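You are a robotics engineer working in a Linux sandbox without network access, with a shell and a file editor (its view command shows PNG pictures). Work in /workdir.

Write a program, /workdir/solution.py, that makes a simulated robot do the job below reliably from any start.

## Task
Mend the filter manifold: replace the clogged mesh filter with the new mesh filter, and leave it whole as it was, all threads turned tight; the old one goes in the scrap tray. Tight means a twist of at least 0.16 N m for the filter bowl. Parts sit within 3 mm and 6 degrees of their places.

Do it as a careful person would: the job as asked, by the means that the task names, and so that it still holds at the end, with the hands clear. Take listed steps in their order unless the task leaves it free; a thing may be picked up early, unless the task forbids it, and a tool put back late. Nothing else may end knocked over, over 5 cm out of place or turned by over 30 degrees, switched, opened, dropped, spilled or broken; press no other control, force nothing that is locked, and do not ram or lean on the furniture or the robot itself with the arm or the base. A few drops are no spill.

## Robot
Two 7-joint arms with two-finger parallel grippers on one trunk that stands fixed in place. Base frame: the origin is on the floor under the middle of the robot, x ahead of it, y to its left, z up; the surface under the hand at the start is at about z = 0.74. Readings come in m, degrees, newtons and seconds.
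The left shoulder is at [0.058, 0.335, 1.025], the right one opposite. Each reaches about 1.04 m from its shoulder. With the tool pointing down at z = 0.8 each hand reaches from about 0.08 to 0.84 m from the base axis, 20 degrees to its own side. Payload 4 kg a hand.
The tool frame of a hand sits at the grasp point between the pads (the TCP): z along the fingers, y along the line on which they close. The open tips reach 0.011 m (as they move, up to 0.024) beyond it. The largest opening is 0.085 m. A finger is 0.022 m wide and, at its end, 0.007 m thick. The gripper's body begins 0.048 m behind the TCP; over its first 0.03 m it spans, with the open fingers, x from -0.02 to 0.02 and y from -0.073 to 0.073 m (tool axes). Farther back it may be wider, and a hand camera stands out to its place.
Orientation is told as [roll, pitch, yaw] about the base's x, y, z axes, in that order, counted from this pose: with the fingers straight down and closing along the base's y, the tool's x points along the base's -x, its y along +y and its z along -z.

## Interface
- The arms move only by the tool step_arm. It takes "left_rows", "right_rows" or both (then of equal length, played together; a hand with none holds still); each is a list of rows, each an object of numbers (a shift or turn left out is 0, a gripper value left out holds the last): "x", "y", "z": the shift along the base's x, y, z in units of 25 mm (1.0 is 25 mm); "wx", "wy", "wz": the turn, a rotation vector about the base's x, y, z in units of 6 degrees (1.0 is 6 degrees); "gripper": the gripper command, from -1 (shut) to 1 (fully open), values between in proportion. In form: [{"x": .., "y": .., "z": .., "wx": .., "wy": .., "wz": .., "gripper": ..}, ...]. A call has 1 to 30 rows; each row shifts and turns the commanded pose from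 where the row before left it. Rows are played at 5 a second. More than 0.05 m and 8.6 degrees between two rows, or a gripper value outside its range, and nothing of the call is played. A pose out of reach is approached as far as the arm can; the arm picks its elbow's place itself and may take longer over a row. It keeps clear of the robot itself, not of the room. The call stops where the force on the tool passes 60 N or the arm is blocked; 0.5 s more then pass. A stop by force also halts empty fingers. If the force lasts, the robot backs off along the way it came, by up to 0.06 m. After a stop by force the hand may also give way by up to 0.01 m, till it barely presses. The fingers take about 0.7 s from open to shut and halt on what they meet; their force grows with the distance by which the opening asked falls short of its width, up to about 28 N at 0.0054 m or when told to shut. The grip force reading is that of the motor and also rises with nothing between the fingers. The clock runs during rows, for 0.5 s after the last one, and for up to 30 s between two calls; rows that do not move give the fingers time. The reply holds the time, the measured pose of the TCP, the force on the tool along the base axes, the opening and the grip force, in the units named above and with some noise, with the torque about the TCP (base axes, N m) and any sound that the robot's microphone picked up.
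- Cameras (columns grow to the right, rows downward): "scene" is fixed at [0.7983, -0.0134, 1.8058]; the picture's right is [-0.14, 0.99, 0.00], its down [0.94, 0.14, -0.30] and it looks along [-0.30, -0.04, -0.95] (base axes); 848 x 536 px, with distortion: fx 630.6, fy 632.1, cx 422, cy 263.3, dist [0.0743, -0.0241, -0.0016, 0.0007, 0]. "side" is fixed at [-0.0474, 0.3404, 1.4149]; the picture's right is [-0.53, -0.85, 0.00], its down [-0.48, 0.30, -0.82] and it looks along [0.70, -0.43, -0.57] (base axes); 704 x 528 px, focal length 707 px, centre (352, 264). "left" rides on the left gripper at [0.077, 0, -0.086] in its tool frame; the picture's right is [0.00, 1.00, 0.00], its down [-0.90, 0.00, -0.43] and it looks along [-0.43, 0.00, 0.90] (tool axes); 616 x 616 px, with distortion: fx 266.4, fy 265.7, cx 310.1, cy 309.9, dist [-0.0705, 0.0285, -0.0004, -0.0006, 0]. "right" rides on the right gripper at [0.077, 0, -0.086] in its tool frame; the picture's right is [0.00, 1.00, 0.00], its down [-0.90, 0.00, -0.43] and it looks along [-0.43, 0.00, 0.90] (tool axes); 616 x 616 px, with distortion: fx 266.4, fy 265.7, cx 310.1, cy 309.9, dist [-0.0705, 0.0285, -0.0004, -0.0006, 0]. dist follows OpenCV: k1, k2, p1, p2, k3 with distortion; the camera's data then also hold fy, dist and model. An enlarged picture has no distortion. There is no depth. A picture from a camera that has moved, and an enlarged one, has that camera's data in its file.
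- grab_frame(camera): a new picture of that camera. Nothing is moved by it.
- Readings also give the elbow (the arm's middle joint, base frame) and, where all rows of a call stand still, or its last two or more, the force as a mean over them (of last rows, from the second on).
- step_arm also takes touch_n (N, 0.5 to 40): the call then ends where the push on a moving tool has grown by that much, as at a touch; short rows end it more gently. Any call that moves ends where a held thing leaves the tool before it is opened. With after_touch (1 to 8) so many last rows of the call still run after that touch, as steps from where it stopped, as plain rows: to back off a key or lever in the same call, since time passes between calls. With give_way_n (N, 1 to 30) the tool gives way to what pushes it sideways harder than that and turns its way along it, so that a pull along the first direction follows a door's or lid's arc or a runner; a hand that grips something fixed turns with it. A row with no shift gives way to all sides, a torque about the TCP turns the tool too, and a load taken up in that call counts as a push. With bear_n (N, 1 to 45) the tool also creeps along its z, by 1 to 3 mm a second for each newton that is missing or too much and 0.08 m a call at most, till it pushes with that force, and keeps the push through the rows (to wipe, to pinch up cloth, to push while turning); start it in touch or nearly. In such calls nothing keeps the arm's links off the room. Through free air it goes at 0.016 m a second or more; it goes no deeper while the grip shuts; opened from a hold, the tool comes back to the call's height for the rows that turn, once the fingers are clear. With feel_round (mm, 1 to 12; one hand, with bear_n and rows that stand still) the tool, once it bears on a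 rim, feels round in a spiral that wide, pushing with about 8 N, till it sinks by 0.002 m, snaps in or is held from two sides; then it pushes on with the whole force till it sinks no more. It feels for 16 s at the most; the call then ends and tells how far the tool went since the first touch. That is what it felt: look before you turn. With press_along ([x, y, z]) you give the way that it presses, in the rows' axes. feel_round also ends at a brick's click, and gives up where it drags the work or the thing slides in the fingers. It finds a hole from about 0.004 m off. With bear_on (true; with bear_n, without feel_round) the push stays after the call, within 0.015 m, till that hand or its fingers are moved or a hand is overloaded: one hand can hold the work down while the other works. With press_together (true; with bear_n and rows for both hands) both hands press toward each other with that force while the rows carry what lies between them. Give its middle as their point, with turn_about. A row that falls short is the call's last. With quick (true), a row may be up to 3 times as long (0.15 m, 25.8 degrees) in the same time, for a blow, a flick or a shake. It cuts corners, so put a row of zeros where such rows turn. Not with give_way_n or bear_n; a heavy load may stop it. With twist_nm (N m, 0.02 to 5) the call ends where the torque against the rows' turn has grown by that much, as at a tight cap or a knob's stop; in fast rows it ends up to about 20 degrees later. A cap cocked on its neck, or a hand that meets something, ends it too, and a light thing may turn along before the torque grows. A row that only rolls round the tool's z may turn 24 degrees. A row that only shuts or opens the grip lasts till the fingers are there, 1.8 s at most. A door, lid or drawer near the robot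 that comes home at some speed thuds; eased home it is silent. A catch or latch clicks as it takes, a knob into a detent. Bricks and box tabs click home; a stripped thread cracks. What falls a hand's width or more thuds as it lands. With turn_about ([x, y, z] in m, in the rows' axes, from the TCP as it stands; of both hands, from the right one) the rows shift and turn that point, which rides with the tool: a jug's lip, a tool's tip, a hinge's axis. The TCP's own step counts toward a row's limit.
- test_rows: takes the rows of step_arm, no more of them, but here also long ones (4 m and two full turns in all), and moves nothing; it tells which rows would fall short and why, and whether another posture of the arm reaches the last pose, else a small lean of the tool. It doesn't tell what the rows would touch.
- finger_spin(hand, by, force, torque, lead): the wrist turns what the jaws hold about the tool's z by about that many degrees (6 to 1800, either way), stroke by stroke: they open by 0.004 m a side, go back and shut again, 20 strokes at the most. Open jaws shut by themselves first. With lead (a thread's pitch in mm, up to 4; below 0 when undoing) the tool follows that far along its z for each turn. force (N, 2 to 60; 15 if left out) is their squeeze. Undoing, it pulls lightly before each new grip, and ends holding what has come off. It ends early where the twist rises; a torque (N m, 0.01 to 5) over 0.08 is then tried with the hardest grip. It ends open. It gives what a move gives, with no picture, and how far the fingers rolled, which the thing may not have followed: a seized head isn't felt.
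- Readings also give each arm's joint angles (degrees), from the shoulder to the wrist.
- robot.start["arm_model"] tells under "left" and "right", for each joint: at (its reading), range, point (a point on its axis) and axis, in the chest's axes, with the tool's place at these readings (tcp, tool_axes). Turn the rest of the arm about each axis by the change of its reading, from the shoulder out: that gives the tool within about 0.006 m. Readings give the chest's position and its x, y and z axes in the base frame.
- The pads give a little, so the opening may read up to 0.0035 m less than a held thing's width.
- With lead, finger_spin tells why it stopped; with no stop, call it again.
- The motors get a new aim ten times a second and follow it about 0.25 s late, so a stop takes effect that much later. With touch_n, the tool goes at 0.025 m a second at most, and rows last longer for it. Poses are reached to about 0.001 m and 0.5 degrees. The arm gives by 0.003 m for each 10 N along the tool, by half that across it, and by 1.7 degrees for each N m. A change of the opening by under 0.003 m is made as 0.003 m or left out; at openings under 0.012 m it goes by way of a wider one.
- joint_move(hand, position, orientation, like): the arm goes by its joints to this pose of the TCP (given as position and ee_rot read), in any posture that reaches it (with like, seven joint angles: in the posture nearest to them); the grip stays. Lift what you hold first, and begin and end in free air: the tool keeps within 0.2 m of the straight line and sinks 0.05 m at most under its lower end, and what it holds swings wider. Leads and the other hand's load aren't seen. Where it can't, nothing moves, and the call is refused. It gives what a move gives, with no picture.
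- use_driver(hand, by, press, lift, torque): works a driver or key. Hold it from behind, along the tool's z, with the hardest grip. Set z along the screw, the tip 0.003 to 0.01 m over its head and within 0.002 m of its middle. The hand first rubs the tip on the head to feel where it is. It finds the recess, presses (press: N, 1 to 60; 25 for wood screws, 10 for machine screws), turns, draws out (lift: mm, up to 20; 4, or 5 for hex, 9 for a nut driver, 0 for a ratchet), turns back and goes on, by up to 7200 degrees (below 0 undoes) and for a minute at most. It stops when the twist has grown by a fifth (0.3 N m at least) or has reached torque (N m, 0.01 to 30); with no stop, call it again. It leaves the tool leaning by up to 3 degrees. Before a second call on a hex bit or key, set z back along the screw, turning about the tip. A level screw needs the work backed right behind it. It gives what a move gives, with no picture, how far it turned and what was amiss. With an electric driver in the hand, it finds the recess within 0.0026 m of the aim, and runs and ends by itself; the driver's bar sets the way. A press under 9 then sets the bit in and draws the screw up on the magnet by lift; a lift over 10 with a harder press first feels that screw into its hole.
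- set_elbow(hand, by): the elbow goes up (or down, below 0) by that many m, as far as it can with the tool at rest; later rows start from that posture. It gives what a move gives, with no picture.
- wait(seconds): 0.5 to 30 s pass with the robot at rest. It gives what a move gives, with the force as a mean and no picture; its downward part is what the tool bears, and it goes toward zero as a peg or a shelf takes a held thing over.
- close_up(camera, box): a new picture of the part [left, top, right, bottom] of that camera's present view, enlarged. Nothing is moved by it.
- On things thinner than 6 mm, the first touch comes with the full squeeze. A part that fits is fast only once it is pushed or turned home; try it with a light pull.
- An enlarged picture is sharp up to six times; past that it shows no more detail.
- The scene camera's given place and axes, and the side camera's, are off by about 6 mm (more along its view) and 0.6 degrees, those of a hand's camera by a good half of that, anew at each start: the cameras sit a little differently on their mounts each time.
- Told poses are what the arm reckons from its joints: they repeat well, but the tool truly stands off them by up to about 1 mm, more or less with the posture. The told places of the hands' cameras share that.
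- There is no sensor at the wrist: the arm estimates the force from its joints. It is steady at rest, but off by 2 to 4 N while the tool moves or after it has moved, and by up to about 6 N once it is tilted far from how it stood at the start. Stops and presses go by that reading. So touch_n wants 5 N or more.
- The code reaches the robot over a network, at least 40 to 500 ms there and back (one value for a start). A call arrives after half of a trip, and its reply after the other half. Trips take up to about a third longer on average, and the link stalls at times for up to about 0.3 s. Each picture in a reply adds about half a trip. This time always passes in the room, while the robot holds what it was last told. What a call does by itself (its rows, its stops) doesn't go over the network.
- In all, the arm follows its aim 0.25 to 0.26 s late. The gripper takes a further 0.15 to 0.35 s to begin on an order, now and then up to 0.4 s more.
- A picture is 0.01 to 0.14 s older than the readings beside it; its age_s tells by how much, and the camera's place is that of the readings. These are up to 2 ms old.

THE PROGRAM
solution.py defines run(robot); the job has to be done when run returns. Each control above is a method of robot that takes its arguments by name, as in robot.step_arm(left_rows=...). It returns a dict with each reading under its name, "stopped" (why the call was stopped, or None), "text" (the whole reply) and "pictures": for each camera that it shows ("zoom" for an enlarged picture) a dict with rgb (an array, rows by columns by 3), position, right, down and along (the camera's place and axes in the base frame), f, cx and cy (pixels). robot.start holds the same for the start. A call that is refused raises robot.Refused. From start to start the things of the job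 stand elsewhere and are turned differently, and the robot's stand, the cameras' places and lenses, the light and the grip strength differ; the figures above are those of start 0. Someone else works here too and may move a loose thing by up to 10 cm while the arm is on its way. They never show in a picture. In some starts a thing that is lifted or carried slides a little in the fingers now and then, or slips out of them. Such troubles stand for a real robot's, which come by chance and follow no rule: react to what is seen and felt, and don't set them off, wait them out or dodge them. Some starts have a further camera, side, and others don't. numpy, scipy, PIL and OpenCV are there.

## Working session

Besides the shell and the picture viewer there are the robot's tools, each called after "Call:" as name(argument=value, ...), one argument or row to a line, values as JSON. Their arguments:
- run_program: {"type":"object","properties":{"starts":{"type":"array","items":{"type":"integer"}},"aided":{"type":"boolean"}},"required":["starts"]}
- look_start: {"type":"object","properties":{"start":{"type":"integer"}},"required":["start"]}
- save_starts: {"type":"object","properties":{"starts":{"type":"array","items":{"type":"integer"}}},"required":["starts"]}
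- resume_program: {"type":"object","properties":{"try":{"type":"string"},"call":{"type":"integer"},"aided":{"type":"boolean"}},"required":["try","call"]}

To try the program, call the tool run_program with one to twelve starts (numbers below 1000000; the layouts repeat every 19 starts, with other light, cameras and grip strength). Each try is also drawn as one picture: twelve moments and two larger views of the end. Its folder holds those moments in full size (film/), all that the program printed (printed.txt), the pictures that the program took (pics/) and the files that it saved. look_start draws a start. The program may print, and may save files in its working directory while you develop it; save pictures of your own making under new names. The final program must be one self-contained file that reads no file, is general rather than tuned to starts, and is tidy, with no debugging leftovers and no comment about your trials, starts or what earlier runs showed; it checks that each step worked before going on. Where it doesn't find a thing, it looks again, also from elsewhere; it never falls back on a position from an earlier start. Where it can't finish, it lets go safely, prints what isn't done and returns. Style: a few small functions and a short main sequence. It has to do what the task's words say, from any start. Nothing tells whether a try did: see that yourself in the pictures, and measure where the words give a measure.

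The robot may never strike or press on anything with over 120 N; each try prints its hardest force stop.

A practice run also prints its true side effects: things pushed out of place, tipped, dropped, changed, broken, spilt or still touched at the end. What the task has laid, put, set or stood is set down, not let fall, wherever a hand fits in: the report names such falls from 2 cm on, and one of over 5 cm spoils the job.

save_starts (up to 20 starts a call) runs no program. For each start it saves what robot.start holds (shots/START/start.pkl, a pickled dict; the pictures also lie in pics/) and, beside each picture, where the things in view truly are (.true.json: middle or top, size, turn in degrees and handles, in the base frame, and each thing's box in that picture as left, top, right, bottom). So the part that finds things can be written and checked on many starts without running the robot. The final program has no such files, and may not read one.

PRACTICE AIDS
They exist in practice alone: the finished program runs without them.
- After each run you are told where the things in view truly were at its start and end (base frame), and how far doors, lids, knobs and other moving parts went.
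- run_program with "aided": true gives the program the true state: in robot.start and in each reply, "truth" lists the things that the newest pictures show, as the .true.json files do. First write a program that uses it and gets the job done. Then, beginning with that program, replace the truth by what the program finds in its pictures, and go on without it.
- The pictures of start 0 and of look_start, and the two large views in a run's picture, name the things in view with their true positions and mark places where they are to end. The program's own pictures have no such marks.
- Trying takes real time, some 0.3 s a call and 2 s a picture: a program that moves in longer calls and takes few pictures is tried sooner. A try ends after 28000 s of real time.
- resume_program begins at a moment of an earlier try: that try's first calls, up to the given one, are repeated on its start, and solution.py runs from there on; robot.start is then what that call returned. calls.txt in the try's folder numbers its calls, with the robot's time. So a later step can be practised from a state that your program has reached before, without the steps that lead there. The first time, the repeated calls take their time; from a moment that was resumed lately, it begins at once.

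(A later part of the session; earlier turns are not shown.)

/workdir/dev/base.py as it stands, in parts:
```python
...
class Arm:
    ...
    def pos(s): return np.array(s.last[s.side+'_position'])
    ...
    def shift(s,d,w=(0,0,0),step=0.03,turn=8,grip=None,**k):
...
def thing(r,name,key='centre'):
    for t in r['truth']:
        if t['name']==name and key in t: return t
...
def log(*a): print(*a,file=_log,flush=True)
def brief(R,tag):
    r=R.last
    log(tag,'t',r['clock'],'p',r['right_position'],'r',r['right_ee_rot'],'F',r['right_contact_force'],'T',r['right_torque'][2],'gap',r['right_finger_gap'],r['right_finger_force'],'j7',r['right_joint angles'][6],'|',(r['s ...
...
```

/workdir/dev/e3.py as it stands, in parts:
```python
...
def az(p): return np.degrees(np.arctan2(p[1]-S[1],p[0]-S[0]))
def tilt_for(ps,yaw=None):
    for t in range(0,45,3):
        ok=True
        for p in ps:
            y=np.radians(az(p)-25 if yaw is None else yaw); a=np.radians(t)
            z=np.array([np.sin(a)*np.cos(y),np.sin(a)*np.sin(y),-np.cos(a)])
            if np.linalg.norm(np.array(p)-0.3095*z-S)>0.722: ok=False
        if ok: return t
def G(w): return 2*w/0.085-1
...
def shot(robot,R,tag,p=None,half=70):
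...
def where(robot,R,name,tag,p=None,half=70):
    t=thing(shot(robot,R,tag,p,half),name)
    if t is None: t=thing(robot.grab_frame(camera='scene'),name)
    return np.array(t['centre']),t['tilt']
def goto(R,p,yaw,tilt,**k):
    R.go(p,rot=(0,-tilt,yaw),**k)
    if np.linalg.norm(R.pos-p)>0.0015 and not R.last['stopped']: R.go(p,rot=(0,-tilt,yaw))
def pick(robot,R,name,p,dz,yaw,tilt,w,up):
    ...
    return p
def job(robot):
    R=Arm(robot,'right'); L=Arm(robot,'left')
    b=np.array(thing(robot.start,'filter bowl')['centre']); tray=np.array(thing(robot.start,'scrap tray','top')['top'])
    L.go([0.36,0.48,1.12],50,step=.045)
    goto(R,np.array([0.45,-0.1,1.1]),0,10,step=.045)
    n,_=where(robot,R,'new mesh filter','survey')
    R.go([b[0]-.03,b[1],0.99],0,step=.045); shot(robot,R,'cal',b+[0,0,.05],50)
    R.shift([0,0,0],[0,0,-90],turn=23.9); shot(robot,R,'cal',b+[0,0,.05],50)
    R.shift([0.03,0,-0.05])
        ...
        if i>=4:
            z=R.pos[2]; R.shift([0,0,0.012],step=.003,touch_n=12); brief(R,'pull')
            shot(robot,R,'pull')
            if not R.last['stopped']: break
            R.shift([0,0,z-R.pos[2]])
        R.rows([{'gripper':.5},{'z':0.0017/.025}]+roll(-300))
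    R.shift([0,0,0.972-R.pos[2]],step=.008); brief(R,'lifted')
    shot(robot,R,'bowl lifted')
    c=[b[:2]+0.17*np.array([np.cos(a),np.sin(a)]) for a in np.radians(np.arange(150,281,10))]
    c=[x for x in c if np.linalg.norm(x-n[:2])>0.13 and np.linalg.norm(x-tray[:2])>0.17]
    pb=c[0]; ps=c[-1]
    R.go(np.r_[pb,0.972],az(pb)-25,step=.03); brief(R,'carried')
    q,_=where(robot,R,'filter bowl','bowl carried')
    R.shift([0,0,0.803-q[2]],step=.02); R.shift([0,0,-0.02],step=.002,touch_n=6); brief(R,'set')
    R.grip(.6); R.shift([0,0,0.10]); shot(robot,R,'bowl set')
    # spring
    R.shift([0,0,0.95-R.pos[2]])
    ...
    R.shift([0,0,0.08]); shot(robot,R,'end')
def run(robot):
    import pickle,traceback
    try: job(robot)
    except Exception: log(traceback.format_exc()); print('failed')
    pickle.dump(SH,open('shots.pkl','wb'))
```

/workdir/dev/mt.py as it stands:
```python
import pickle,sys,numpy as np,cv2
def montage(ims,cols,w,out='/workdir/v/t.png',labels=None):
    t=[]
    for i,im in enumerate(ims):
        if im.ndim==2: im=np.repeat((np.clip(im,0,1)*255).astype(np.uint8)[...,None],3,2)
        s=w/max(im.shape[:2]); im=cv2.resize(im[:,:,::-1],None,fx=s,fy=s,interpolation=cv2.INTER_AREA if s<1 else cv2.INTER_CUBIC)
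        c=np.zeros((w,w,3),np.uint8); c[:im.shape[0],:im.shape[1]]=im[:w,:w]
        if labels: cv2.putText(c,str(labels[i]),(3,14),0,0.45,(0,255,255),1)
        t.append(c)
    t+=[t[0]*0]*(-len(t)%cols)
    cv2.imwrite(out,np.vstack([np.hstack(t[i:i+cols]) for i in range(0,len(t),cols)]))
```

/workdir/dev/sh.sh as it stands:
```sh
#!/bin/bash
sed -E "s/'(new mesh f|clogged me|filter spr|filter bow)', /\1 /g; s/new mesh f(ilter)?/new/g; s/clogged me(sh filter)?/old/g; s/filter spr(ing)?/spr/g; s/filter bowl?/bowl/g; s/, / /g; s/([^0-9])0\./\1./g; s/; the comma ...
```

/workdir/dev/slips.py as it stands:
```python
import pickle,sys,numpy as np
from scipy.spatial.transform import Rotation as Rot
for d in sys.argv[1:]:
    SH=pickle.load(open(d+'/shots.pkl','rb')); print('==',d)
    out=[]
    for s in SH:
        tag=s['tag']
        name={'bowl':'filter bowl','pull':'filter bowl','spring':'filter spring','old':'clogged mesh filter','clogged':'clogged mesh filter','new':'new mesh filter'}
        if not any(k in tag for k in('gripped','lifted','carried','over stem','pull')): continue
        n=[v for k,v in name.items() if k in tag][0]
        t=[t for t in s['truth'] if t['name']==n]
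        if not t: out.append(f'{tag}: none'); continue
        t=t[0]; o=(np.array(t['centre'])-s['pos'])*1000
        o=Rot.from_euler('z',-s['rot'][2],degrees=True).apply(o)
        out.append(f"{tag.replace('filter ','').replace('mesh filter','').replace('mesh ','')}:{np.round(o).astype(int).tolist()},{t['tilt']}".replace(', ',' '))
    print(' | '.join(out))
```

View /workdir/v/t.png

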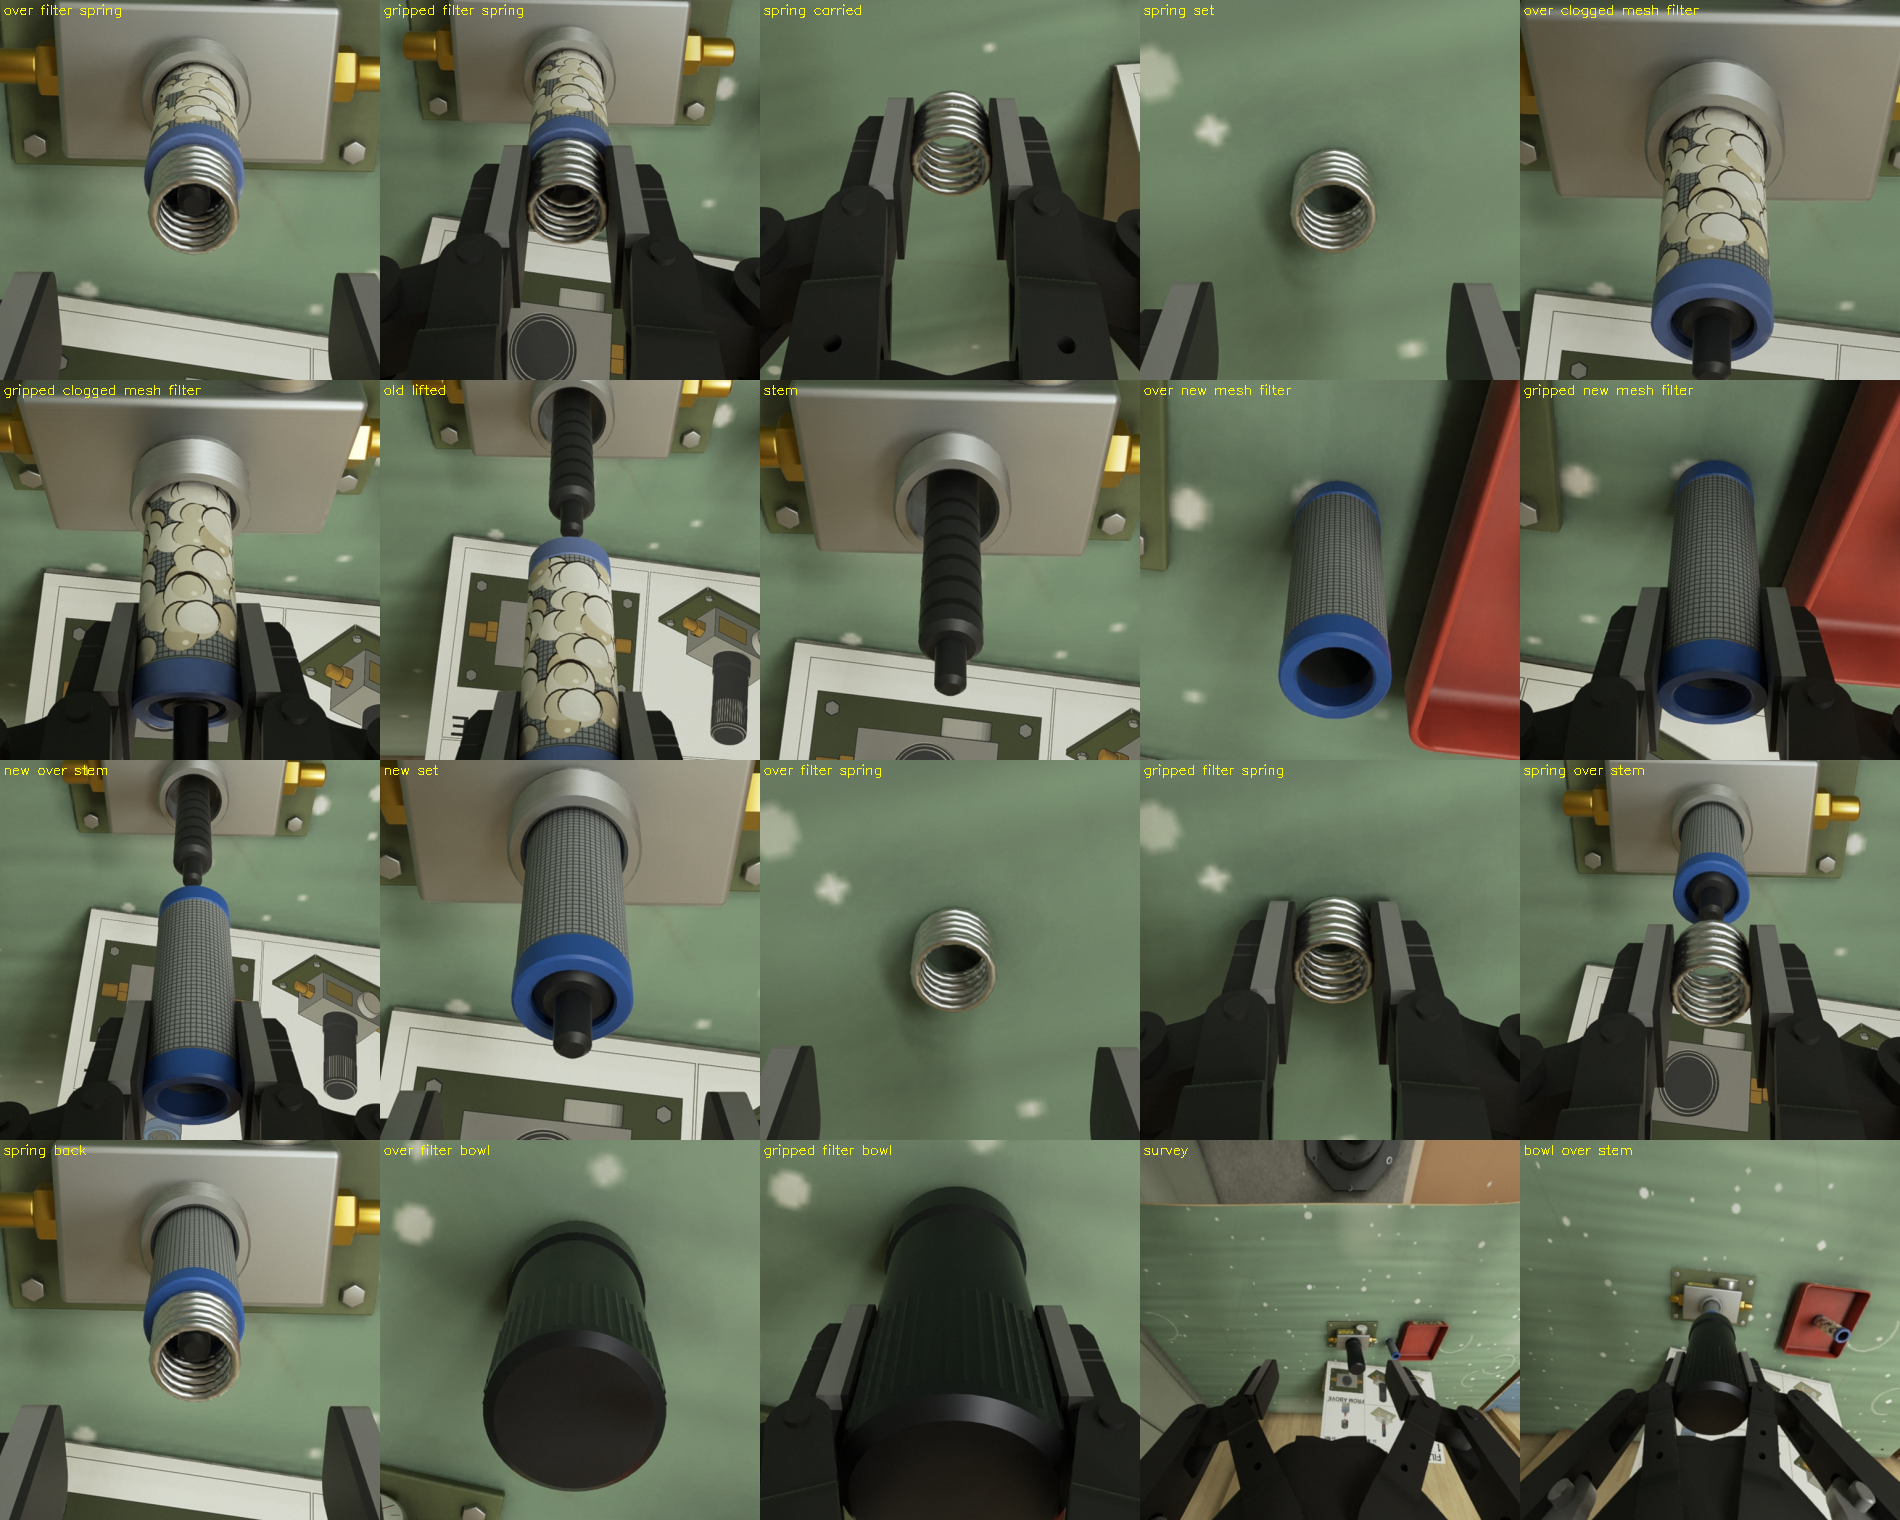

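```bash
cd /workdir; cat > dev/p1.py <<'E'
import numpy as np, cv2
from scipy.optimize import least_squares
from scipy.spatial.transform import Rotation as Rot
TABLE=0.74
class View:
    def __init__(self, pic, mount=np.zeros(6)):
        self.pic=pic; self.rgb=pic['rgb']
        told=np.column_stack([pic['right'],pic['down'],pic['along']])
        self.origin=pic['position']+told@mount[:3]
        self.axes=told@Rot.from_rotvec(mount[3:]).as_matrix()
        self.f=np.array([pic['f'],pic.get('fy',pic['f'])]); self.c=np.array([pic['cx'],pic['cy']])
        self.dist=np.array(pic.get('dist',np.zeros(5)),float)
    def project(self,points):
        q=(np.asarray(points)-self.origin)@self.axes
        xy=q[...,:2]/np.maximum(q[...,2:],1e-3)
        x,y=xy[...,0],xy[...,1]; r2=np.minimum(x*x+y*y,4); k1,k2,p1,p2,k3=self.dist
        s=1+r2*(k1+r2*(k2+r2*k3))
        return np.stack([x*s+2*p1*x*y+p2*(r2+2*x*x), y*s+p1*(r2+2*y*y)+2*p2*x*y],-1)*self.f+self.c
    def rays(self,px):
        K=np.array([[self.f[0],0,self.c[0]],[0,self.f[1],self.c[1]],[0,0,1]])
        xy=cv2.undistortPointsIter(np.asarray(px,float).reshape(-1,1,2),K,self.dist,None,None,(3,20,1e-9))[:,0]
        return np.c_[xy,np.ones(len(xy))]@self.axes.T
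    def on_plane(self,px,z):
        d=self.rays(px); return self.origin+d*((z-self.origin[2])/d[:,2:])
    def sample(self,image,points,outside=0):
        px=self.project(points).astype(np.float32)
        return cv2.remap(image,px[...,0],px[...,1],cv2.INTER_LINEAR,borderValue=outside)
def grid(c,half,step,z):
    a=np.arange(-half,half,step); x,y=np.meshgrid(c[0]+a,c[1]+a,indexing='ij')
    return np.dstack([x,y,np.full_like(x,z)])
def calibrate(pics,centre,verbose=False):
    g=grid(centre,0.3,0.001,TABLE); views=[View(p) for p in pics]; tops=[];oks=[]
    for v in views:
        top=v.sample(v.rgb,g).astype(np.float32)+1
        grey=top.mean(2); 
        back=cv2.medianBlur(top.astype(np.uint8),41).astype(np.float32)+1
        ok=(cv2.erode(grey,np.ones((25,25)))>0.75*back.mean(2))&(back[...,1]>1.08*back[...,0])&(back.mean(2)>40)
        tops.append(np.clip(128*grey/back.mean(2),0,255).astype(np.uint8)); oks.append(ok)
    pairs=[]
    for i in range(len(views)):
        for j in range(i):
            a=cv2.goodFeaturesToTrack(tops[i],60,0.03,12,mask=(oks[i]&oks[j]).astype(np.uint8),blockSize=7)
            if a is None: continue
            b,st,_=cv2.calcOpticalFlowPyrLK(tops[i],tops[j],a,None,winSize=(21,21),maxLevel=2)
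            a,b=a[st[:,0]>0,0],b[st[:,0]>0,0]
            w=lambda p:g[0,0]+0.001*np.c_[p[:,::-1],np.zeros(len(p))]
            if len(a): pairs.append((i,j,views[i].project(w(a)),views[j].project(w(b))))
    def res(m):
        vs=[View(p,m) for p in pics]
        return np.concatenate([(vs[i].on_plane(a,TABLE)-vs[j].on_plane(b,TABLE))[:,:2].ravel() for i,j,a,b in pairs]+[m*[.05,.05,.05,.03,.03,.03]])
    m=np.zeros(6)
    for s in (0.003,0.0004):
        m=least_squares(res,m,loss='cauchy',f_scale=s,x_scale=0.003).x
    r=np.abs(res(m))
    if verbose: print(len(r)//2,'med0 %.2f med %.2f in %.2f'%(np.median(np.abs(res(m*0)))*1e3,np.median(r)*1e3,np.mean(r<0.001)),np.round(m[:3]*1e3,2),np.round(np.degrees(m[3:]),2))
    return m
E
cat > /tmp/a.py <<'E'
import sys,glob,time; sys.path.insert(0,'/workdir/dev')
from mt import *
from p1 import *
M={}
for d in sorted(glob.glob('runs/007_*')):
    SH=pickle.load(open(d+'/shots.pkl','rb'))
    b=[t for t in SH[0]['truth'] if t['name']=='filter bowl'][0]['centre']
    t=time.time(); print(d)
    M[d]=calibrate([s['pic'] for s in SH[:5]],b,True)
    calibrate([s['pic'] for s in SH if s['tag'] in ('survey','cal','bowl set','spring set','old set','stem','over filter bowl','end')],b,True)
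pickle.dump(M,open('dev/mounts.pkl','wb'))
E
python3 /tmp/a.py
```

```text
runs/007_start0
279 med0 1.58 med 0.31 in 0.80 [ 0.32 -2.77  2.13] [-0.2  -0.21  0.3 ]
1031 med0 1.64 med 0.38 in 0.73 [ 0.3  -2.97  1.36] [-0.25 -0.14 -0.03]
runs/007_start12
283 med0 7.85 med 0.32 in 0.74 [-1.31 -4.24 -3.11] [ 0.36 -0.1  -0.12]
709 med0 6.24 med 0.50 in 0.67 [-0.86 -3.77 -3.29] [ 0.44 -0.2   0.11]
runs/007_start15
251 med0 5.31 med 0.31 in 0.79 [ 0.23 -3.79 -3.6 ] [-0.11 -0.57  0.53]
836 med0 4.05 med 0.40 in 0.74 [-0.59 -4.   -3.98] [-0.17 -0.37  0.21]
runs/007_start2
112 med0 6.36 med 0.19 in 0.81 [ 4.89 -2.6  -2.77] [-0.06  0.1   0.06]
323 med0 5.36 med 0.24 in 0.74 [ 4.46 -2.81 -3.12] [-0.1   0.19 -0.1 ]
runs/007_start3
221 med0 2.94 med 0.24 in 0.82 [ 0.8  -2.2  -7.66] [-0.1  -0.34 -0.31]
807 med0 3.53 med 0.51 in 0.65 [ 0.7  -2.21 -7.89] [-0.09 -0.34 -0.23]
runs/007_start5
165 med0 5.38 med 0.34 in 0.79 [-2.48 -1.23  2.19] [ 0.28 -0.04  0.02]
638 med0 3.23 med 0.43 in 0.73 [-2.5  -1.54  1.86] [ 0.25 -0.05  0.14]
runs/007_start6
187 med0 3.37 med 0.26 in 0.81 [-2.23 -1.67  0.23] [-0.24 -0.17  0.07]
686 med0 2.60 med 0.30 in 0.78 [-2.21 -1.75 -0.03] [-0.27 -0.18  0.05]
runs/007_start8
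200 med0 7.96 med 0.35 in 0.71 [2.49 5.48 3.41] [-0.3  -0.21  0.41]
666 med0 6.19 med 0.40 in 0.78 [2.47 4.88 3.34] [-0.4  -0.13  0.11]
```

```bash
cd /workdir; cat > /tmp/a.py <<'E'
import sys,glob,time,json; sys.path.insert(0,'/workdir/dev')
from mt import *
from p1 import *
ims=[]
for s in range(19):
    d=pickle.load(open(f'shots/{s}/start.pkl','rb'))
    o=[]
    for cam in('right','left','scene'):
        v=View(d['pictures'][cam]); top=v.sample(v.rgb,grid([.5,0],.2,.004,.74)).reshape(-1,3); top=top[top.sum(1)>120]
        o.append(np.median(top,0).astype(int))
    print(s,*o); ims.append(d['pictures']['right']['rgb'])
montage(ims,7,280)
for d in sorted(glob.glob('runs/007_*'))[:4]:
    SH=pickle.load(open(d+'/shots.pkl','rb'))
    o=[]
    for s in SH[::3]:
        v=View(s['pic']); top=v.sample(v.rgb,grid([.5,0],.2,.004,.74)).reshape(-1,3); top=top[top.sum(1)>120]
        o.append(int(np.median(top,0)[1]))
    print(d,o)
E
python3 /tmp/a.py
```

```text
0 [145 166 140] [105 117  97] [107 122 105]
1 [126 141 110] [ 96 102  76] [102 111  90]
2 [109 113  88] [102 102  75] [101 107  83]
3 [123 135 107] [ 98 102  76] [105 115  90]
4 [123 125  91] [101 108  82] [110 116  85]
5 [159 170 133] [169 175 132] [189 176 158]
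6 [122 129 101] [104 111  88] [ 93 102  81]
7 [154 159 126] [138 144 111] [115 121  97]
8 [101 113  90] [84 92 70] [ 90 101  78]
9 [158 163 126] [107 112  83] [130 128  95]
10 [154 157 132] [127 139 114] [120 135 112]
11 [151 150 119] [151 154 122] [148 135 100]
12 [111 129 100] [100 113  86] [87 98 73]
13 [120 127  98] [107 111  82] [106 112  86]
14 [129 140 113] [101 105  84] [114 122 100]
15 [107 117  87] [ 94 102  74] [77 86 63]
16 [116 133 110] [ 93 105  84] [107 119 100]
17 [129 135 110] [106 109  83] [ 99 105  80]
18 [135 135 102] [116 115  87] [118 116  84]
runs/007_start0 [174, 163, 155, 147, 140, 151, 145, 152, 148, 150, 166, 156, 138, 163]
runs/007_start12 [138, 126, 122, 115, 125, 111, 123, 119, 129, 114, 126]
runs/007_start15 [129, 129, 117, 132, 119, 129, 133, 116, 117, 123, 130, 128, 131, 128]
runs/007_start2 [136, 126, 110, 126, 126, 124, 130, 125, 117, 116, 129, 138, 120, 131]
```

View /workdir/v/t.png

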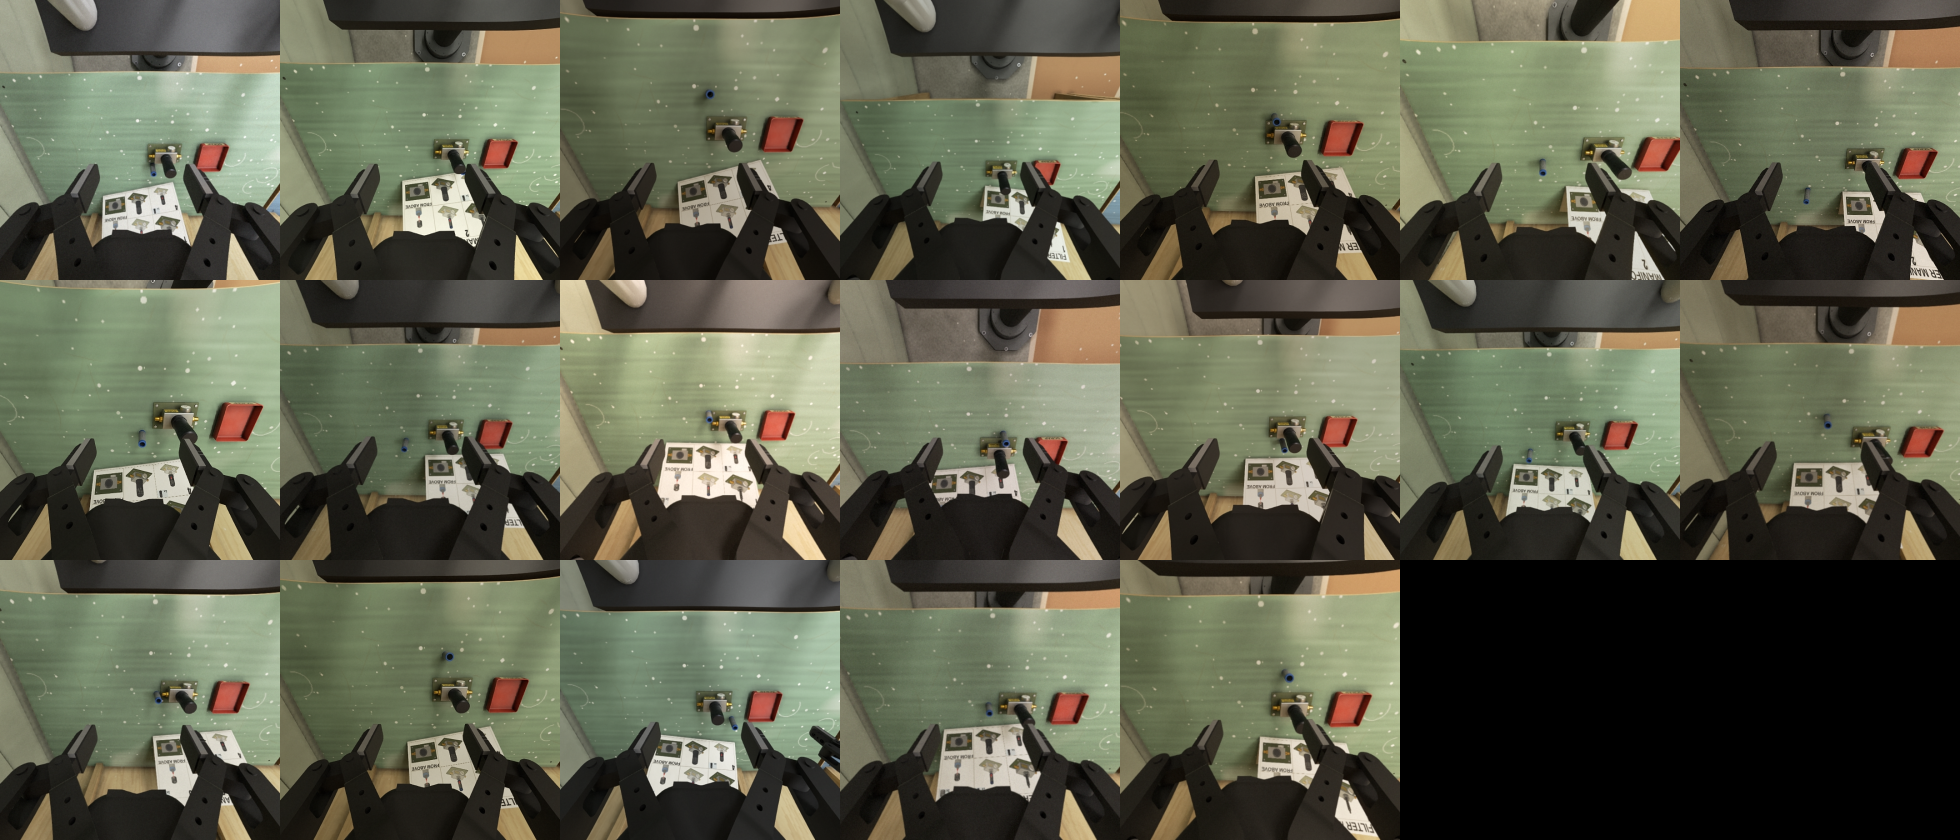

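```bash
cd /workdir; python3 - <<'E'
s=open('dev/e3.py').read()
head=s[:s.index('def job(robot):')]
pre=s[s.index('def job(robot):'):s.index("    c=[b[:2]+0.17")]
body='''
    rng=np.random.default_rng(int(abs(robot.start['right_position'][0])*1e5))
    def drop(name,w,t,y):
        a=np.radians(rng.uniform(150,280)); d=rng.uniform(0.03,0.15); u=np.array([np.cos(a),np.sin(a),0])
        R.shift(u*d,step=.02)
        r=R.shift(u*0.05,step=.015,grip=G(w+0.008)); brief(R,'drop '+name)
        log('dropped at',np.round(R.pos-b,3))
        R.shift([0,0,0.0],grip=1)
        goto(R,np.array([b[0]-.08,b[1]-.03,1.03]),0,0,step=.04); r=shot(robot,R,'search')
        t=thing(r,name) or thing(robot.grab_frame(camera='scene'),name)
        log('LANDED',name,t and (np.round(np.array(t['centre'])-[b[0],b[1],0],3).tolist(),t['tilt'],t['yaw'],t['size']))
        if t is None: return
        p=np.array(t['centre'])
        if p[2]<0.7: return
        SH.pop(); shot(robot,R,'search '+name,p,45)
        for yy in (0,-80):
            tl=tilt_for([np.r_[p[:2],.92]],yy) 
            if tl is None: continue
            h=np.array([np.cos(np.radians(yy)),np.sin(np.radians(yy))])
            goto(R,np.r_[p[:2]-0.02*h,max(p[2]+0.13,0.93 if np.linalg.norm(p[:2]-b[:2])<0.15 else 0.88)],yy,tl,step=.04); shot(robot,R,'near '+name,p,100 if 'bowl' in name else 70 if 'mesh' in name else 45)
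        R.shift([0,0,0.96-R.pos[2]])
    y=az(b)-25
    drop('filter bowl',.045,0,y)
    pick(robot,R,'filter spring',np.r_[b[:2],0.874],0.0165,y,0,0.022,0.05)
    R.shift([0,0,0.025],step=.008)
    drop('filter spring',.022,0,y)
    pick(robot,R,'clogged mesh filter',np.r_[b[:2],0.826],0.032,y,0,0.026,0.06)
    R.shift([0,0,0.96-R.pos[2]],step=.008)
    drop('clogged mesh filter',.026,0,y)
    goto(R,np.array([b[0]-.08,b[1]-.03,1.03]),0,0,step=.04)
    n,_=where(robot,R,'new mesh filter','look')
    t=tilt_for([np.r_[b[:2],.965],np.r_[n[:2],.9]])
    goto(R,np.r_[n[:2],.92],az(n)-25,t,step=.03)
    n=pick(robot,R,'new mesh filter',n,0.032,az(n)-25,t,0.026,0.07)
    R.shift([0,0,0.09],step=.015)
    goto(R,np.r_[(n[:2]+b[:2])/2,.965],y,t,step=.03)
    goto(R,np.r_[b[:2],.965],y,t,step=.03)
    drop('new mesh filter',.026,0,y)
    goto(R,np.r_[b[:2]-[.03,0],.96],0,0,step=.03); shot(robot,R,'manifold',np.r_[b[:2],.78],100)
'''
open('dev/e4.py','w').write(head+pre+body+s[s.index('def run(robot):'):])
E
cat dev/base.py dev/e4.py > solution.py
```

```text
(no output)
```

Call:
run_program(
  starts=[1,4,7,9,10,11,13,14,16,17,18,19],
  aided=true,
)

```text
start 1: the program ran to its end; ended at 99 s after 50 calls; force stops 0; side effects: none; picture: runs/008_start1/film.png
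truly, at the start (base frame, m): new mesh filter middle [0.704, 0.015, 0.778], turned 133.0 degrees; filter bowl middle [0.625, -0.035, 0.841], turned -90.0 degrees; scrap tray top [0.645, 0.195, 0.743], turned -90.0 degrees
truly, at the end (base frame, m): new mesh filter middle [0.704, 0.015, 0.778], turned 133.0 degrees; filter bowl middle [0.625, -0.035, 0.849], turned -35.0 degrees; scrap tray top [0.645, 0.195, 0.743], turned -90.0 degrees; leaflet middle [0.874, -0.049, 0.873], turned -79.0 degrees; scrap tray middle [0.645, 0.195, 0.755], turned -90.0 degrees
failed

start 4: the program ran to its end; ended at 134 s after 101 calls; force stops 0; side effects: mf spring is still touched; mf bowl is still touched; mf clogged was dropped, not set down; picture: runs/008_start4/film.png
truly, at the start (base frame, m): new mesh filter middle [0.459, -0.132, 0.778], turned 12.0 degrees; filter bowl middle [0.525, -0.085, 0.841], turned -90.0 degrees; scrap tray top [0.545, 0.145, 0.743], turned -90.0 degrees
truly, at the end (base frame, m): new mesh filter middle [0.246, -0.182, 0.753], turned -158.0 degrees; filter spring middle [0.168, -0.259, 0.747], turned -180.0 degrees; filter bowl middle [0.155, -0.12, 0.763], turned -164.0 degrees; clogged mesh filter middle [0.448, -0.165, 0.756], turned -78.0 degrees; scrap tray top [0.545, 0.145, 0.743], turned -90.0 degrees
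failed

start 7: the program ran to its end; ended at 179 s after 127 calls; force stops 0; side effects: mf clogged was dropped, not set down; picture: runs/008_start7/film.png
truly, at the start (base frame, m): new mesh filter middle [0.648, -0.253, 0.778], turned 30.0 degrees; filter bowl middle [0.575, -0.135, 0.841], turned -90.0 degrees; scrap tray top [0.595, 0.095, 0.743], turned -90.0 degrees; scrap tray middle [0.595, 0.095, 0.755], turned -90.0 degrees
truly, at the end (base frame, m): new mesh filter middle [0.433, -0.126, 0.753], turned 101.0 degrees; filter spring middle [0.393, -0.195, 0.75], turned -81.0 degrees; filter bowl middle [0.53, -0.014, 0.764], turned -56.0 degrees; clogged mesh filter middle [0.309, -0.672, 0.753], turned -108.0 degrees; scrap tray top [0.595, 0.097, 0.743], turned -91.0 degrees; scrap tray middle [0.595, 0.097, 0.755], turned -91.0 degrees; leaflet middle [0.909, -0.253, 0.873], turned -80.0 degrees

start 9: the program ran to its end; ended at 177 s after 125 calls; force stops 0; side effects: mf spring is still touched; mf clogged was dropped, not set down; picture: runs/008_start9/film.png
truly, at the start (base frame, m): new mesh filter middle [0.487, -0.078, 0.778], turned 74.0 degrees; filter bowl middle [0.525, 0.015, 0.841], turned -90.0 degrees; scrap tray top [0.545, 0.245, 0.743], turned -90.0 degrees; scrap tray middle [0.545, 0.245, 0.755], turned -90.0 degrees
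truly, at the end (base frame, m): new mesh filter middle [0.207, -0.002, 0.753], turned 153.0 degrees; filter spring middle [0.167, 0.097, 0.747], turned 100.0 degrees; filter bowl middle [0.379, -0.001, 0.764], turned -91.0 degrees; clogged mesh filter middle [0.439, -0.111, 0.753], turned 133.0 degrees; scrap tray top [0.545, 0.245, 0.743], turned -90.0 degrees; leaflet middle [0.747, -0.08, 0.873], turned -91.0 degrees; scrap tray middle [0.545, 0.245, 0.755], turned -90.0 degrees

start 10: the program ran to its end; ended at 200 s after 118 calls; force stops 0; side effects: mf spring on the floor; mf clogged was dropped, not set down; picture: runs/008_start10/film.png
truly, at the start (base frame, m): new mesh filter middle [0.602, -0.118, 0.778], turned 69.0 degrees; filter bowl middle [0.675, -0.135, 0.841], turned -90.0 degrees; scrap tray top [0.695, 0.095, 0.743], turned -90.0 degrees; scrap tray middle [0.695, 0.095, 0.755], turned -90.0 degrees
truly, at the end (base frame, m): new mesh filter middle [0.5, -0.197, 0.753], turned 90.0 degrees; filter bowl middle [0.767, -0.327, 0.764], turned 175.0 degrees; clogged mesh filter middle [0.542, -0.032, 0.753], turned -162.0 degrees; scrap tray top [0.695, 0.095, 0.743], turned -90.0 degrees; leaflet middle [0.897, -0.246, 0.873], turned -83.0 degrees; scrap tray middle [0.695, 0.095, 0.755], turned -90.0 degrees

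start 11: the program ran to its end; ended at 161 s after 126 calls; force stops 0; side effects: mf clogged was dropped, not set down; picture: runs/008_start11/film.png
truly, at the start (base frame, m): new mesh filter middle [0.648, -0.151, 0.778], turned -133.0 degrees; filter bowl middle [0.575, -0.135, 0.841], turned -90.0 degrees; scrap tray top [0.595, 0.095, 0.743], turned -90.0 degrees
truly, at the end (base frame, m): new mesh filter middle [0.481, -0.181, 0.753], turned -54.0 degrees; filter spring middle [0.581, -0.248, 0.75], turned -81.0 degrees; filter bowl middle [0.616, -0.532, 0.764], turned -62.0 degrees; clogged mesh filter middle [0.503, -0.075, 0.753], turned -10.0 degrees; scrap tray top [0.595, 0.095, 0.743], turned -90.0 degrees; scrap tray middle [0.595, 0.095, 0.755], turned -90.0 degrees; leaflet middle [0.851, -0.119, 0.873], turned -90.0 degrees

start 13: the program ran to its end; ended at 164 s after 122 calls; force stops 0; side effects: mf clogged was dropped, not set down; picture: runs/008_start13/film.png
truly, at the start (base frame, m): new mesh filter middle [0.529, -0.175, 0.778], turned -7.0 degrees; filter bowl middle [0.625, 0.015, 0.841], turned -90.0 degrees; scrap tray top [0.645, 0.245, 0.743], turned -90.0 degrees; scrap tray middle [0.645, 0.245, 0.755], turned -90.0 degrees
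truly, at the end (base frame, m): new mesh filter middle [0.534, -0.061, 0.753], turned -18.0 degrees; filter spring middle [0.44, 0.021, 0.751], turned -92.0 degrees; filter bowl middle [0.74, -0.125, 0.764], turned 178.0 degrees; clogged mesh filter middle [0.541, -0.181, 0.753], turned -158.0 degrees; scrap tray top [0.645, 0.245, 0.743], turned -90.0 degrees; scrap tray middle [0.645, 0.245, 0.755], turned -90.0 degrees; leaflet middle [0.87, -0.117, 0.873], turned -90.0 degrees

start 14: the program ran to its end; ended at 131 s after 89 calls; force stops 0; side effects: mf spring on the floor; mf clogged was dropped, not set down; picture: runs/008_start14/film.png
truly, at the start (base frame, m): new mesh filter middle [0.534, -0.131, 0.778], turned -97.0 degrees; filter bowl middle [0.525, -0.035, 0.841], turned -90.0 degrees; scrap tray top [0.545, 0.195, 0.743], turned -90.0 degrees; scrap tray middle [0.545, 0.195, 0.755], turned -90.0 degrees
truly, at the end (base frame, m): new mesh filter middle [1.017, -0.357, 0.753], turned -26.0 degrees; filter bowl middle [0.524, -0.28, 0.764], turned -34.0 degrees; clogged mesh filter middle [0.479, -0.174, 0.753], turned 63.0 degrees; scrap tray top [0.545, 0.195, 0.743], turned -90.0 degrees; scrap tray middle [0.545, 0.195, 0.755], turned -90.0 degrees
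failed

start 16: the program ran to its end; ended at 186 s after 128 calls; force stops 0; side effects: mf clogged was dropped, not set down; picture: runs/008_start16/film.png
truly, at the start (base frame, m): new mesh filter middle [0.618, 0.057, 0.778], turned -55.0 degrees; filter bowl middle [0.525, -0.035, 0.841], turned -90.0 degrees; scrap tray top [0.545, 0.195, 0.743], turned -90.0 degrees; scrap tray middle [0.545, 0.195, 0.755], turned -90.0 degrees
truly, at the end (base frame, m): new mesh filter middle [0.504, -0.289, 0.753], turned -7.0 degrees; filter spring middle [0.494, -0.18, 0.751], turned -175.0 degrees; filter bowl middle [0.684, -0.334, 0.763], turned -23.0 degrees; clogged mesh filter middle [0.386, -0.031, 0.753], turned -19.0 degrees; scrap tray top [0.545, 0.195, 0.743], turned -90.0 degrees; scrap tray middle [0.545, 0.195, 0.755], turned -90.0 degrees; leaflet middle [0.842, -0.128, 0.873], turned -98.0 degrees

start 17: the program ran to its end; ended at 179 s after 111 calls; force stops 0; side effects: mf filter on the floor; mf clogged was dropped, not set down; picture: runs/008_start17/film.png
truly, at the start (base frame, m): new mesh filter middle [0.581, -0.159, 0.778], turned 63.0 degrees; filter bowl middle [0.575, -0.035, 0.841], turned -90.0 degrees; scrap tray top [0.595, 0.195, 0.743], turned -90.0 degrees; scrap tray middle [0.595, 0.195, 0.755], turned -90.0 degrees
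truly, at the end (base frame, m): new mesh filter middle [0.218, 0.572, 0.013], turned 29.0 degrees; filter spring middle [0.547, -0.147, 0.751], turned -23.0 degrees; filter bowl middle [0.332, 0.68, 0.757], turned 87.0 degrees; clogged mesh filter middle [0.479, -0.097, 0.753], turned -4.0 degrees; scrap tray top [0.595, 0.195, 0.743], turned -90.0 degrees; leaflet middle [0.79, -0.153, 0.873], turned -85.0 degrees; scrap tray middle [0.595, 0.195, 0.755], turned -90.0 degrees

start 18: the program ran to its end; ended at 193 s after 126 calls; force stops 0; side effects: mf clogged was dropped, not set down; picture: runs/008_start18/film.png
truly, at the start (base frame, m): new mesh filter middle [0.449, -0.069, 0.778], turned -48.0 degrees; filter bowl middle [0.575, -0.035, 0.841], turned -90.0 degrees; scrap tray top [0.595, 0.195, 0.743], turned -90.0 degrees; scrap tray middle [0.595, 0.195, 0.755], turned -90.0 degrees
truly, at the end (base frame, m): new mesh filter middle [0.416, -0.081, 0.753], turned -12.0 degrees; filter spring middle [0.552, -0.373, 0.75], turned -122.0 degrees; filter bowl middle [0.499, -0.295, 0.764], turned -18.0 degrees; clogged mesh filter middle [0.433, -0.024, 0.753], turned -102.0 degrees; scrap tray top [0.595, 0.195, 0.743], turned -90.0 degrees; scrap tray middle [0.595, 0.195, 0.755], turned -90.0 degrees; leaflet middle [0.858, 0.037, 0.873], turned -97.0 degrees

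start 19: the program ran to its end; ended at 166 s after 96 calls; force stops 0; side effects: mf clogged was dropped, not set down; picture: runs/008_start19/film.png
truly, at the start (base frame, m): new mesh filter middle [0.644, -0.089, 0.778], turned 151.0 degrees; filter bowl middle [0.575, -0.035, 0.841], turned -90.0 degrees; scrap tray top [0.595, 0.195, 0.743], turned -90.0 degrees; scrap tray middle [0.595, 0.195, 0.755], turned -90.0 degrees
truly, at the end (base frame, m): new mesh filter middle [0.719, -0.085, 0.753], turned 93.0 degrees; filter spring middle [0.467, -0.111, 0.751], turned -52.0 degrees; filter bowl middle [0.803, -0.194, 0.764], turned -169.0 degrees; clogged mesh filter middle [0.604, -0.236, 0.753], turned -170.0 degrees; scrap tray top [0.595, 0.195, 0.743], turned -90.0 degrees; leaflet middle [0.911, -0.145, 0.873], turned -74.0 degrees; scrap tray middle [0.595, 0.195, 0.755], turned -90.0 degrees
failed
```

```bash
cd /workdir; for d in runs/008_*; do echo $d $(grep -h -E "LANDED|MOVED|Error" $d/log.txt | dev/sh.sh | sed 's/LANDED//'); done; grep -h "^drop" runs/008_start1/log.txt | cut -c100-420; python3 dev/slips.py runs/008_* | grep -o -E "== .*|(pull|bowl lifted):[^|]*" | tr '\n' ' '
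```

```text
runs/008_start1 bowl ([.0 .0 .849] 0 -35.0 [.049 .049 .106]) TypeError: 'NoneType' object is not subscriptable
runs/008_start10 bowl ([.092 -.192 .764] 91 175.0 [.049 .049 .106]) spr ([-.869 -.708 .011] 90 -145.0 [.022 .022 .02]) old ([-.133 .103 .753] 90 -162.0 [.026 .026 .076]) new ([-.175 -.062 .753] 90 90.0 [.026 .026 .076])
runs/008_start11 bowl ([.028 -.372 .764] 91 -63.0 [.049 .049 .106]) spr ([.006 -.113 .75] 0 -81.0 [.022 .022 .02]) old ([-.072 .06 .753] 90 -10.0 [.026 .026 .076]) new ([-.094 -.046 .753] 90 -54.0 [.026 .026 .076])
runs/008_start13 bowl ([.096 -.139 .764] 91 177.0 [.049 .049 .106]) spr ([-.185 .006 .751] 90 -92.0 [.022 .022 .02]) old ([-.069 -.19 .753] 90 -157.0 [.026 .026 .076]) new ([-.091 -.076 .753] 90 -18.0 [.026 .026 .076])
runs/008_start14 bowl ([-.049 -.215 .764] 91 150.0 [.049 .049 .106]) spr ([-.12 -.648 .011] 90 -144.0 [.022 .022 .02]) old ([-.046 -.139 .753] 90 63.0 [.026 .026 .076]) TypeError: bad operand type for unary -: 'NoneType'
runs/008_start16 bowl ([.159 -.299 .763] 91 -23.0 [.049 .049 .106]) spr ([-.031 -.145 .751] 90 -175.0 [.022 .022 .02]) old ([-.139 .004 .753] 90 -19.0 [.026 .026 .076]) new ([-.021 -.254 .753] 90 -7.0 [.026 .026 .076])
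runs/008_start17 bowl ([-.243 .715 .757] 92 87.0 [.049 .049 .106]) spr ([-.028 -.112 .751] 90 -23.0 [.022 .022 .02]) old ([-.096 -.062 .753] 90 -4.0 [.026 .026 .076]) new ([-.357 .607 .013] 90 29.0 [.026 .026 .076])
runs/008_start18 bowl ([-.076 -.26 .764] 91 -18.0 [.049 .049 .106]) spr ([-.023 -.338 .75] 0 -122.0 [.022 .022 .02]) old ([-.142 .011 .753] 90 -102.0 [.026 .026 .076]) new ([-.159 -.046 .753] 90 -12.0 [.026 .026 .076])
runs/008_start19 bowl ([.228 -.159 .764] 91 -169.0 [.049 .049 .106]) spr ([-.108 -.076 .751] 90 -52.0 [.022 .022 .02]) old ([.029 -.201 .753] 90 -170.0 [.026 .026 .076]) if tl>20: raise RuntimeError('fallen '+name) RuntimeError: fallen new
runs/008_start4 bowl ([-.371 -.035 .763] 91 -163.0 [.049 .049 .106]) spr ([-.357 -.175 .747] 90 -180.0 [.022 .022 .02]) old ([-.077 -.08 .756] 85 -78.0 [.026 .026 .076]) if tl>20: raise RuntimeError('fallen '+name) RuntimeError: fallen new
runs/008_start7 bowl ([-.045 .121 .764] 91 -56.0 [.049 .049 .106]) spr ([-.182 -.06 .75] 0 -81.0 [.022 .022 .02]) old ([-.251 -.491 .753] 90 72.0 [.026 .026 .076]) new ([-.142 .009 .753] 90 101.0 [.026 .026 .076])
runs/008_start9 bowl ([-.145 .025 .764] 91 -92.0 [.049 .049 .106]) spr ([-.354 .086 .75] 107 130.0 [.022 .022 .02]) old ([-.101 -.11 .753] 90 -49.0 [.026 .026 .076]) new ([-.318 -.017 .753] 90 153.0 [.026 .026 .076])
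 0.0528 0.0 j7 138.7 |  

== runs/008_start1 pull:[1 0 -24],0  bowl lifted:[0 1 -93],0 == runs/008_start10 pull:[0 0 -23],0  bowl lifted:[0 0 -24],0  == runs/008_start11 pull:[1 0 -23],0  bowl lifted:[0 0 -23],0  == runs/008_start13 pull:[2 0 -23],1  bowl lifted:[1 0 -24],0  == runs/008_start14 pull:[0 0 -25],0  bowl lifted:[0 1 -25],0  == runs/008_start16 pull:[0 0 -23],0  bowl lifted:[0 0 -23],0  == runs/008_start17 pull:[1 1 -23],0  bowl lifted:[0 -1 -24],0  == runs/008_start18 pull:[1 1 -22],1  bowl lifted:[1 0 -23],1  == runs/008_start19 pull:[0 0 -23],1  bowl lifted:[1 0 -23],1  == runs/008_start4 pull:[1 0 -22],1  bowl lifted:[1 0 -23],1  == runs/008_start7 pull:[0 0 -23],1  bowl lifted:[1 -1 -23],1  == runs/008_start9 pull:[0 0 -23],0  bowl lifted:[1 -1 -24],0  
```

```bash
cd /workdir; cat > /tmp/a.py <<'E'
import sys,glob; sys.path.insert(0,'/workdir/dev')
from mt import *
ims=[];L=[]
for k in ('search filter spring','near filter spring','near filter bowl','near clogged mesh filter','near new mesh filter'):
    n=0
    for d in sorted(glob.glob('runs/008_*')):
        for s in [s for s in pickle.load(open(d+'/shots.pkl','rb')) if s['tag']==k][:1]:
            if n<8: ims.append(s['zoom']['rgb']);L.append(d[9:]); n+=1
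montage(ims,8,230,labels=L)
E
python3 /tmp/a.py; du -sh runs; df -h . | tail -1
```

```text
2.0G	runs
/dev/vda        252G  3.5G   78G   5% /
```

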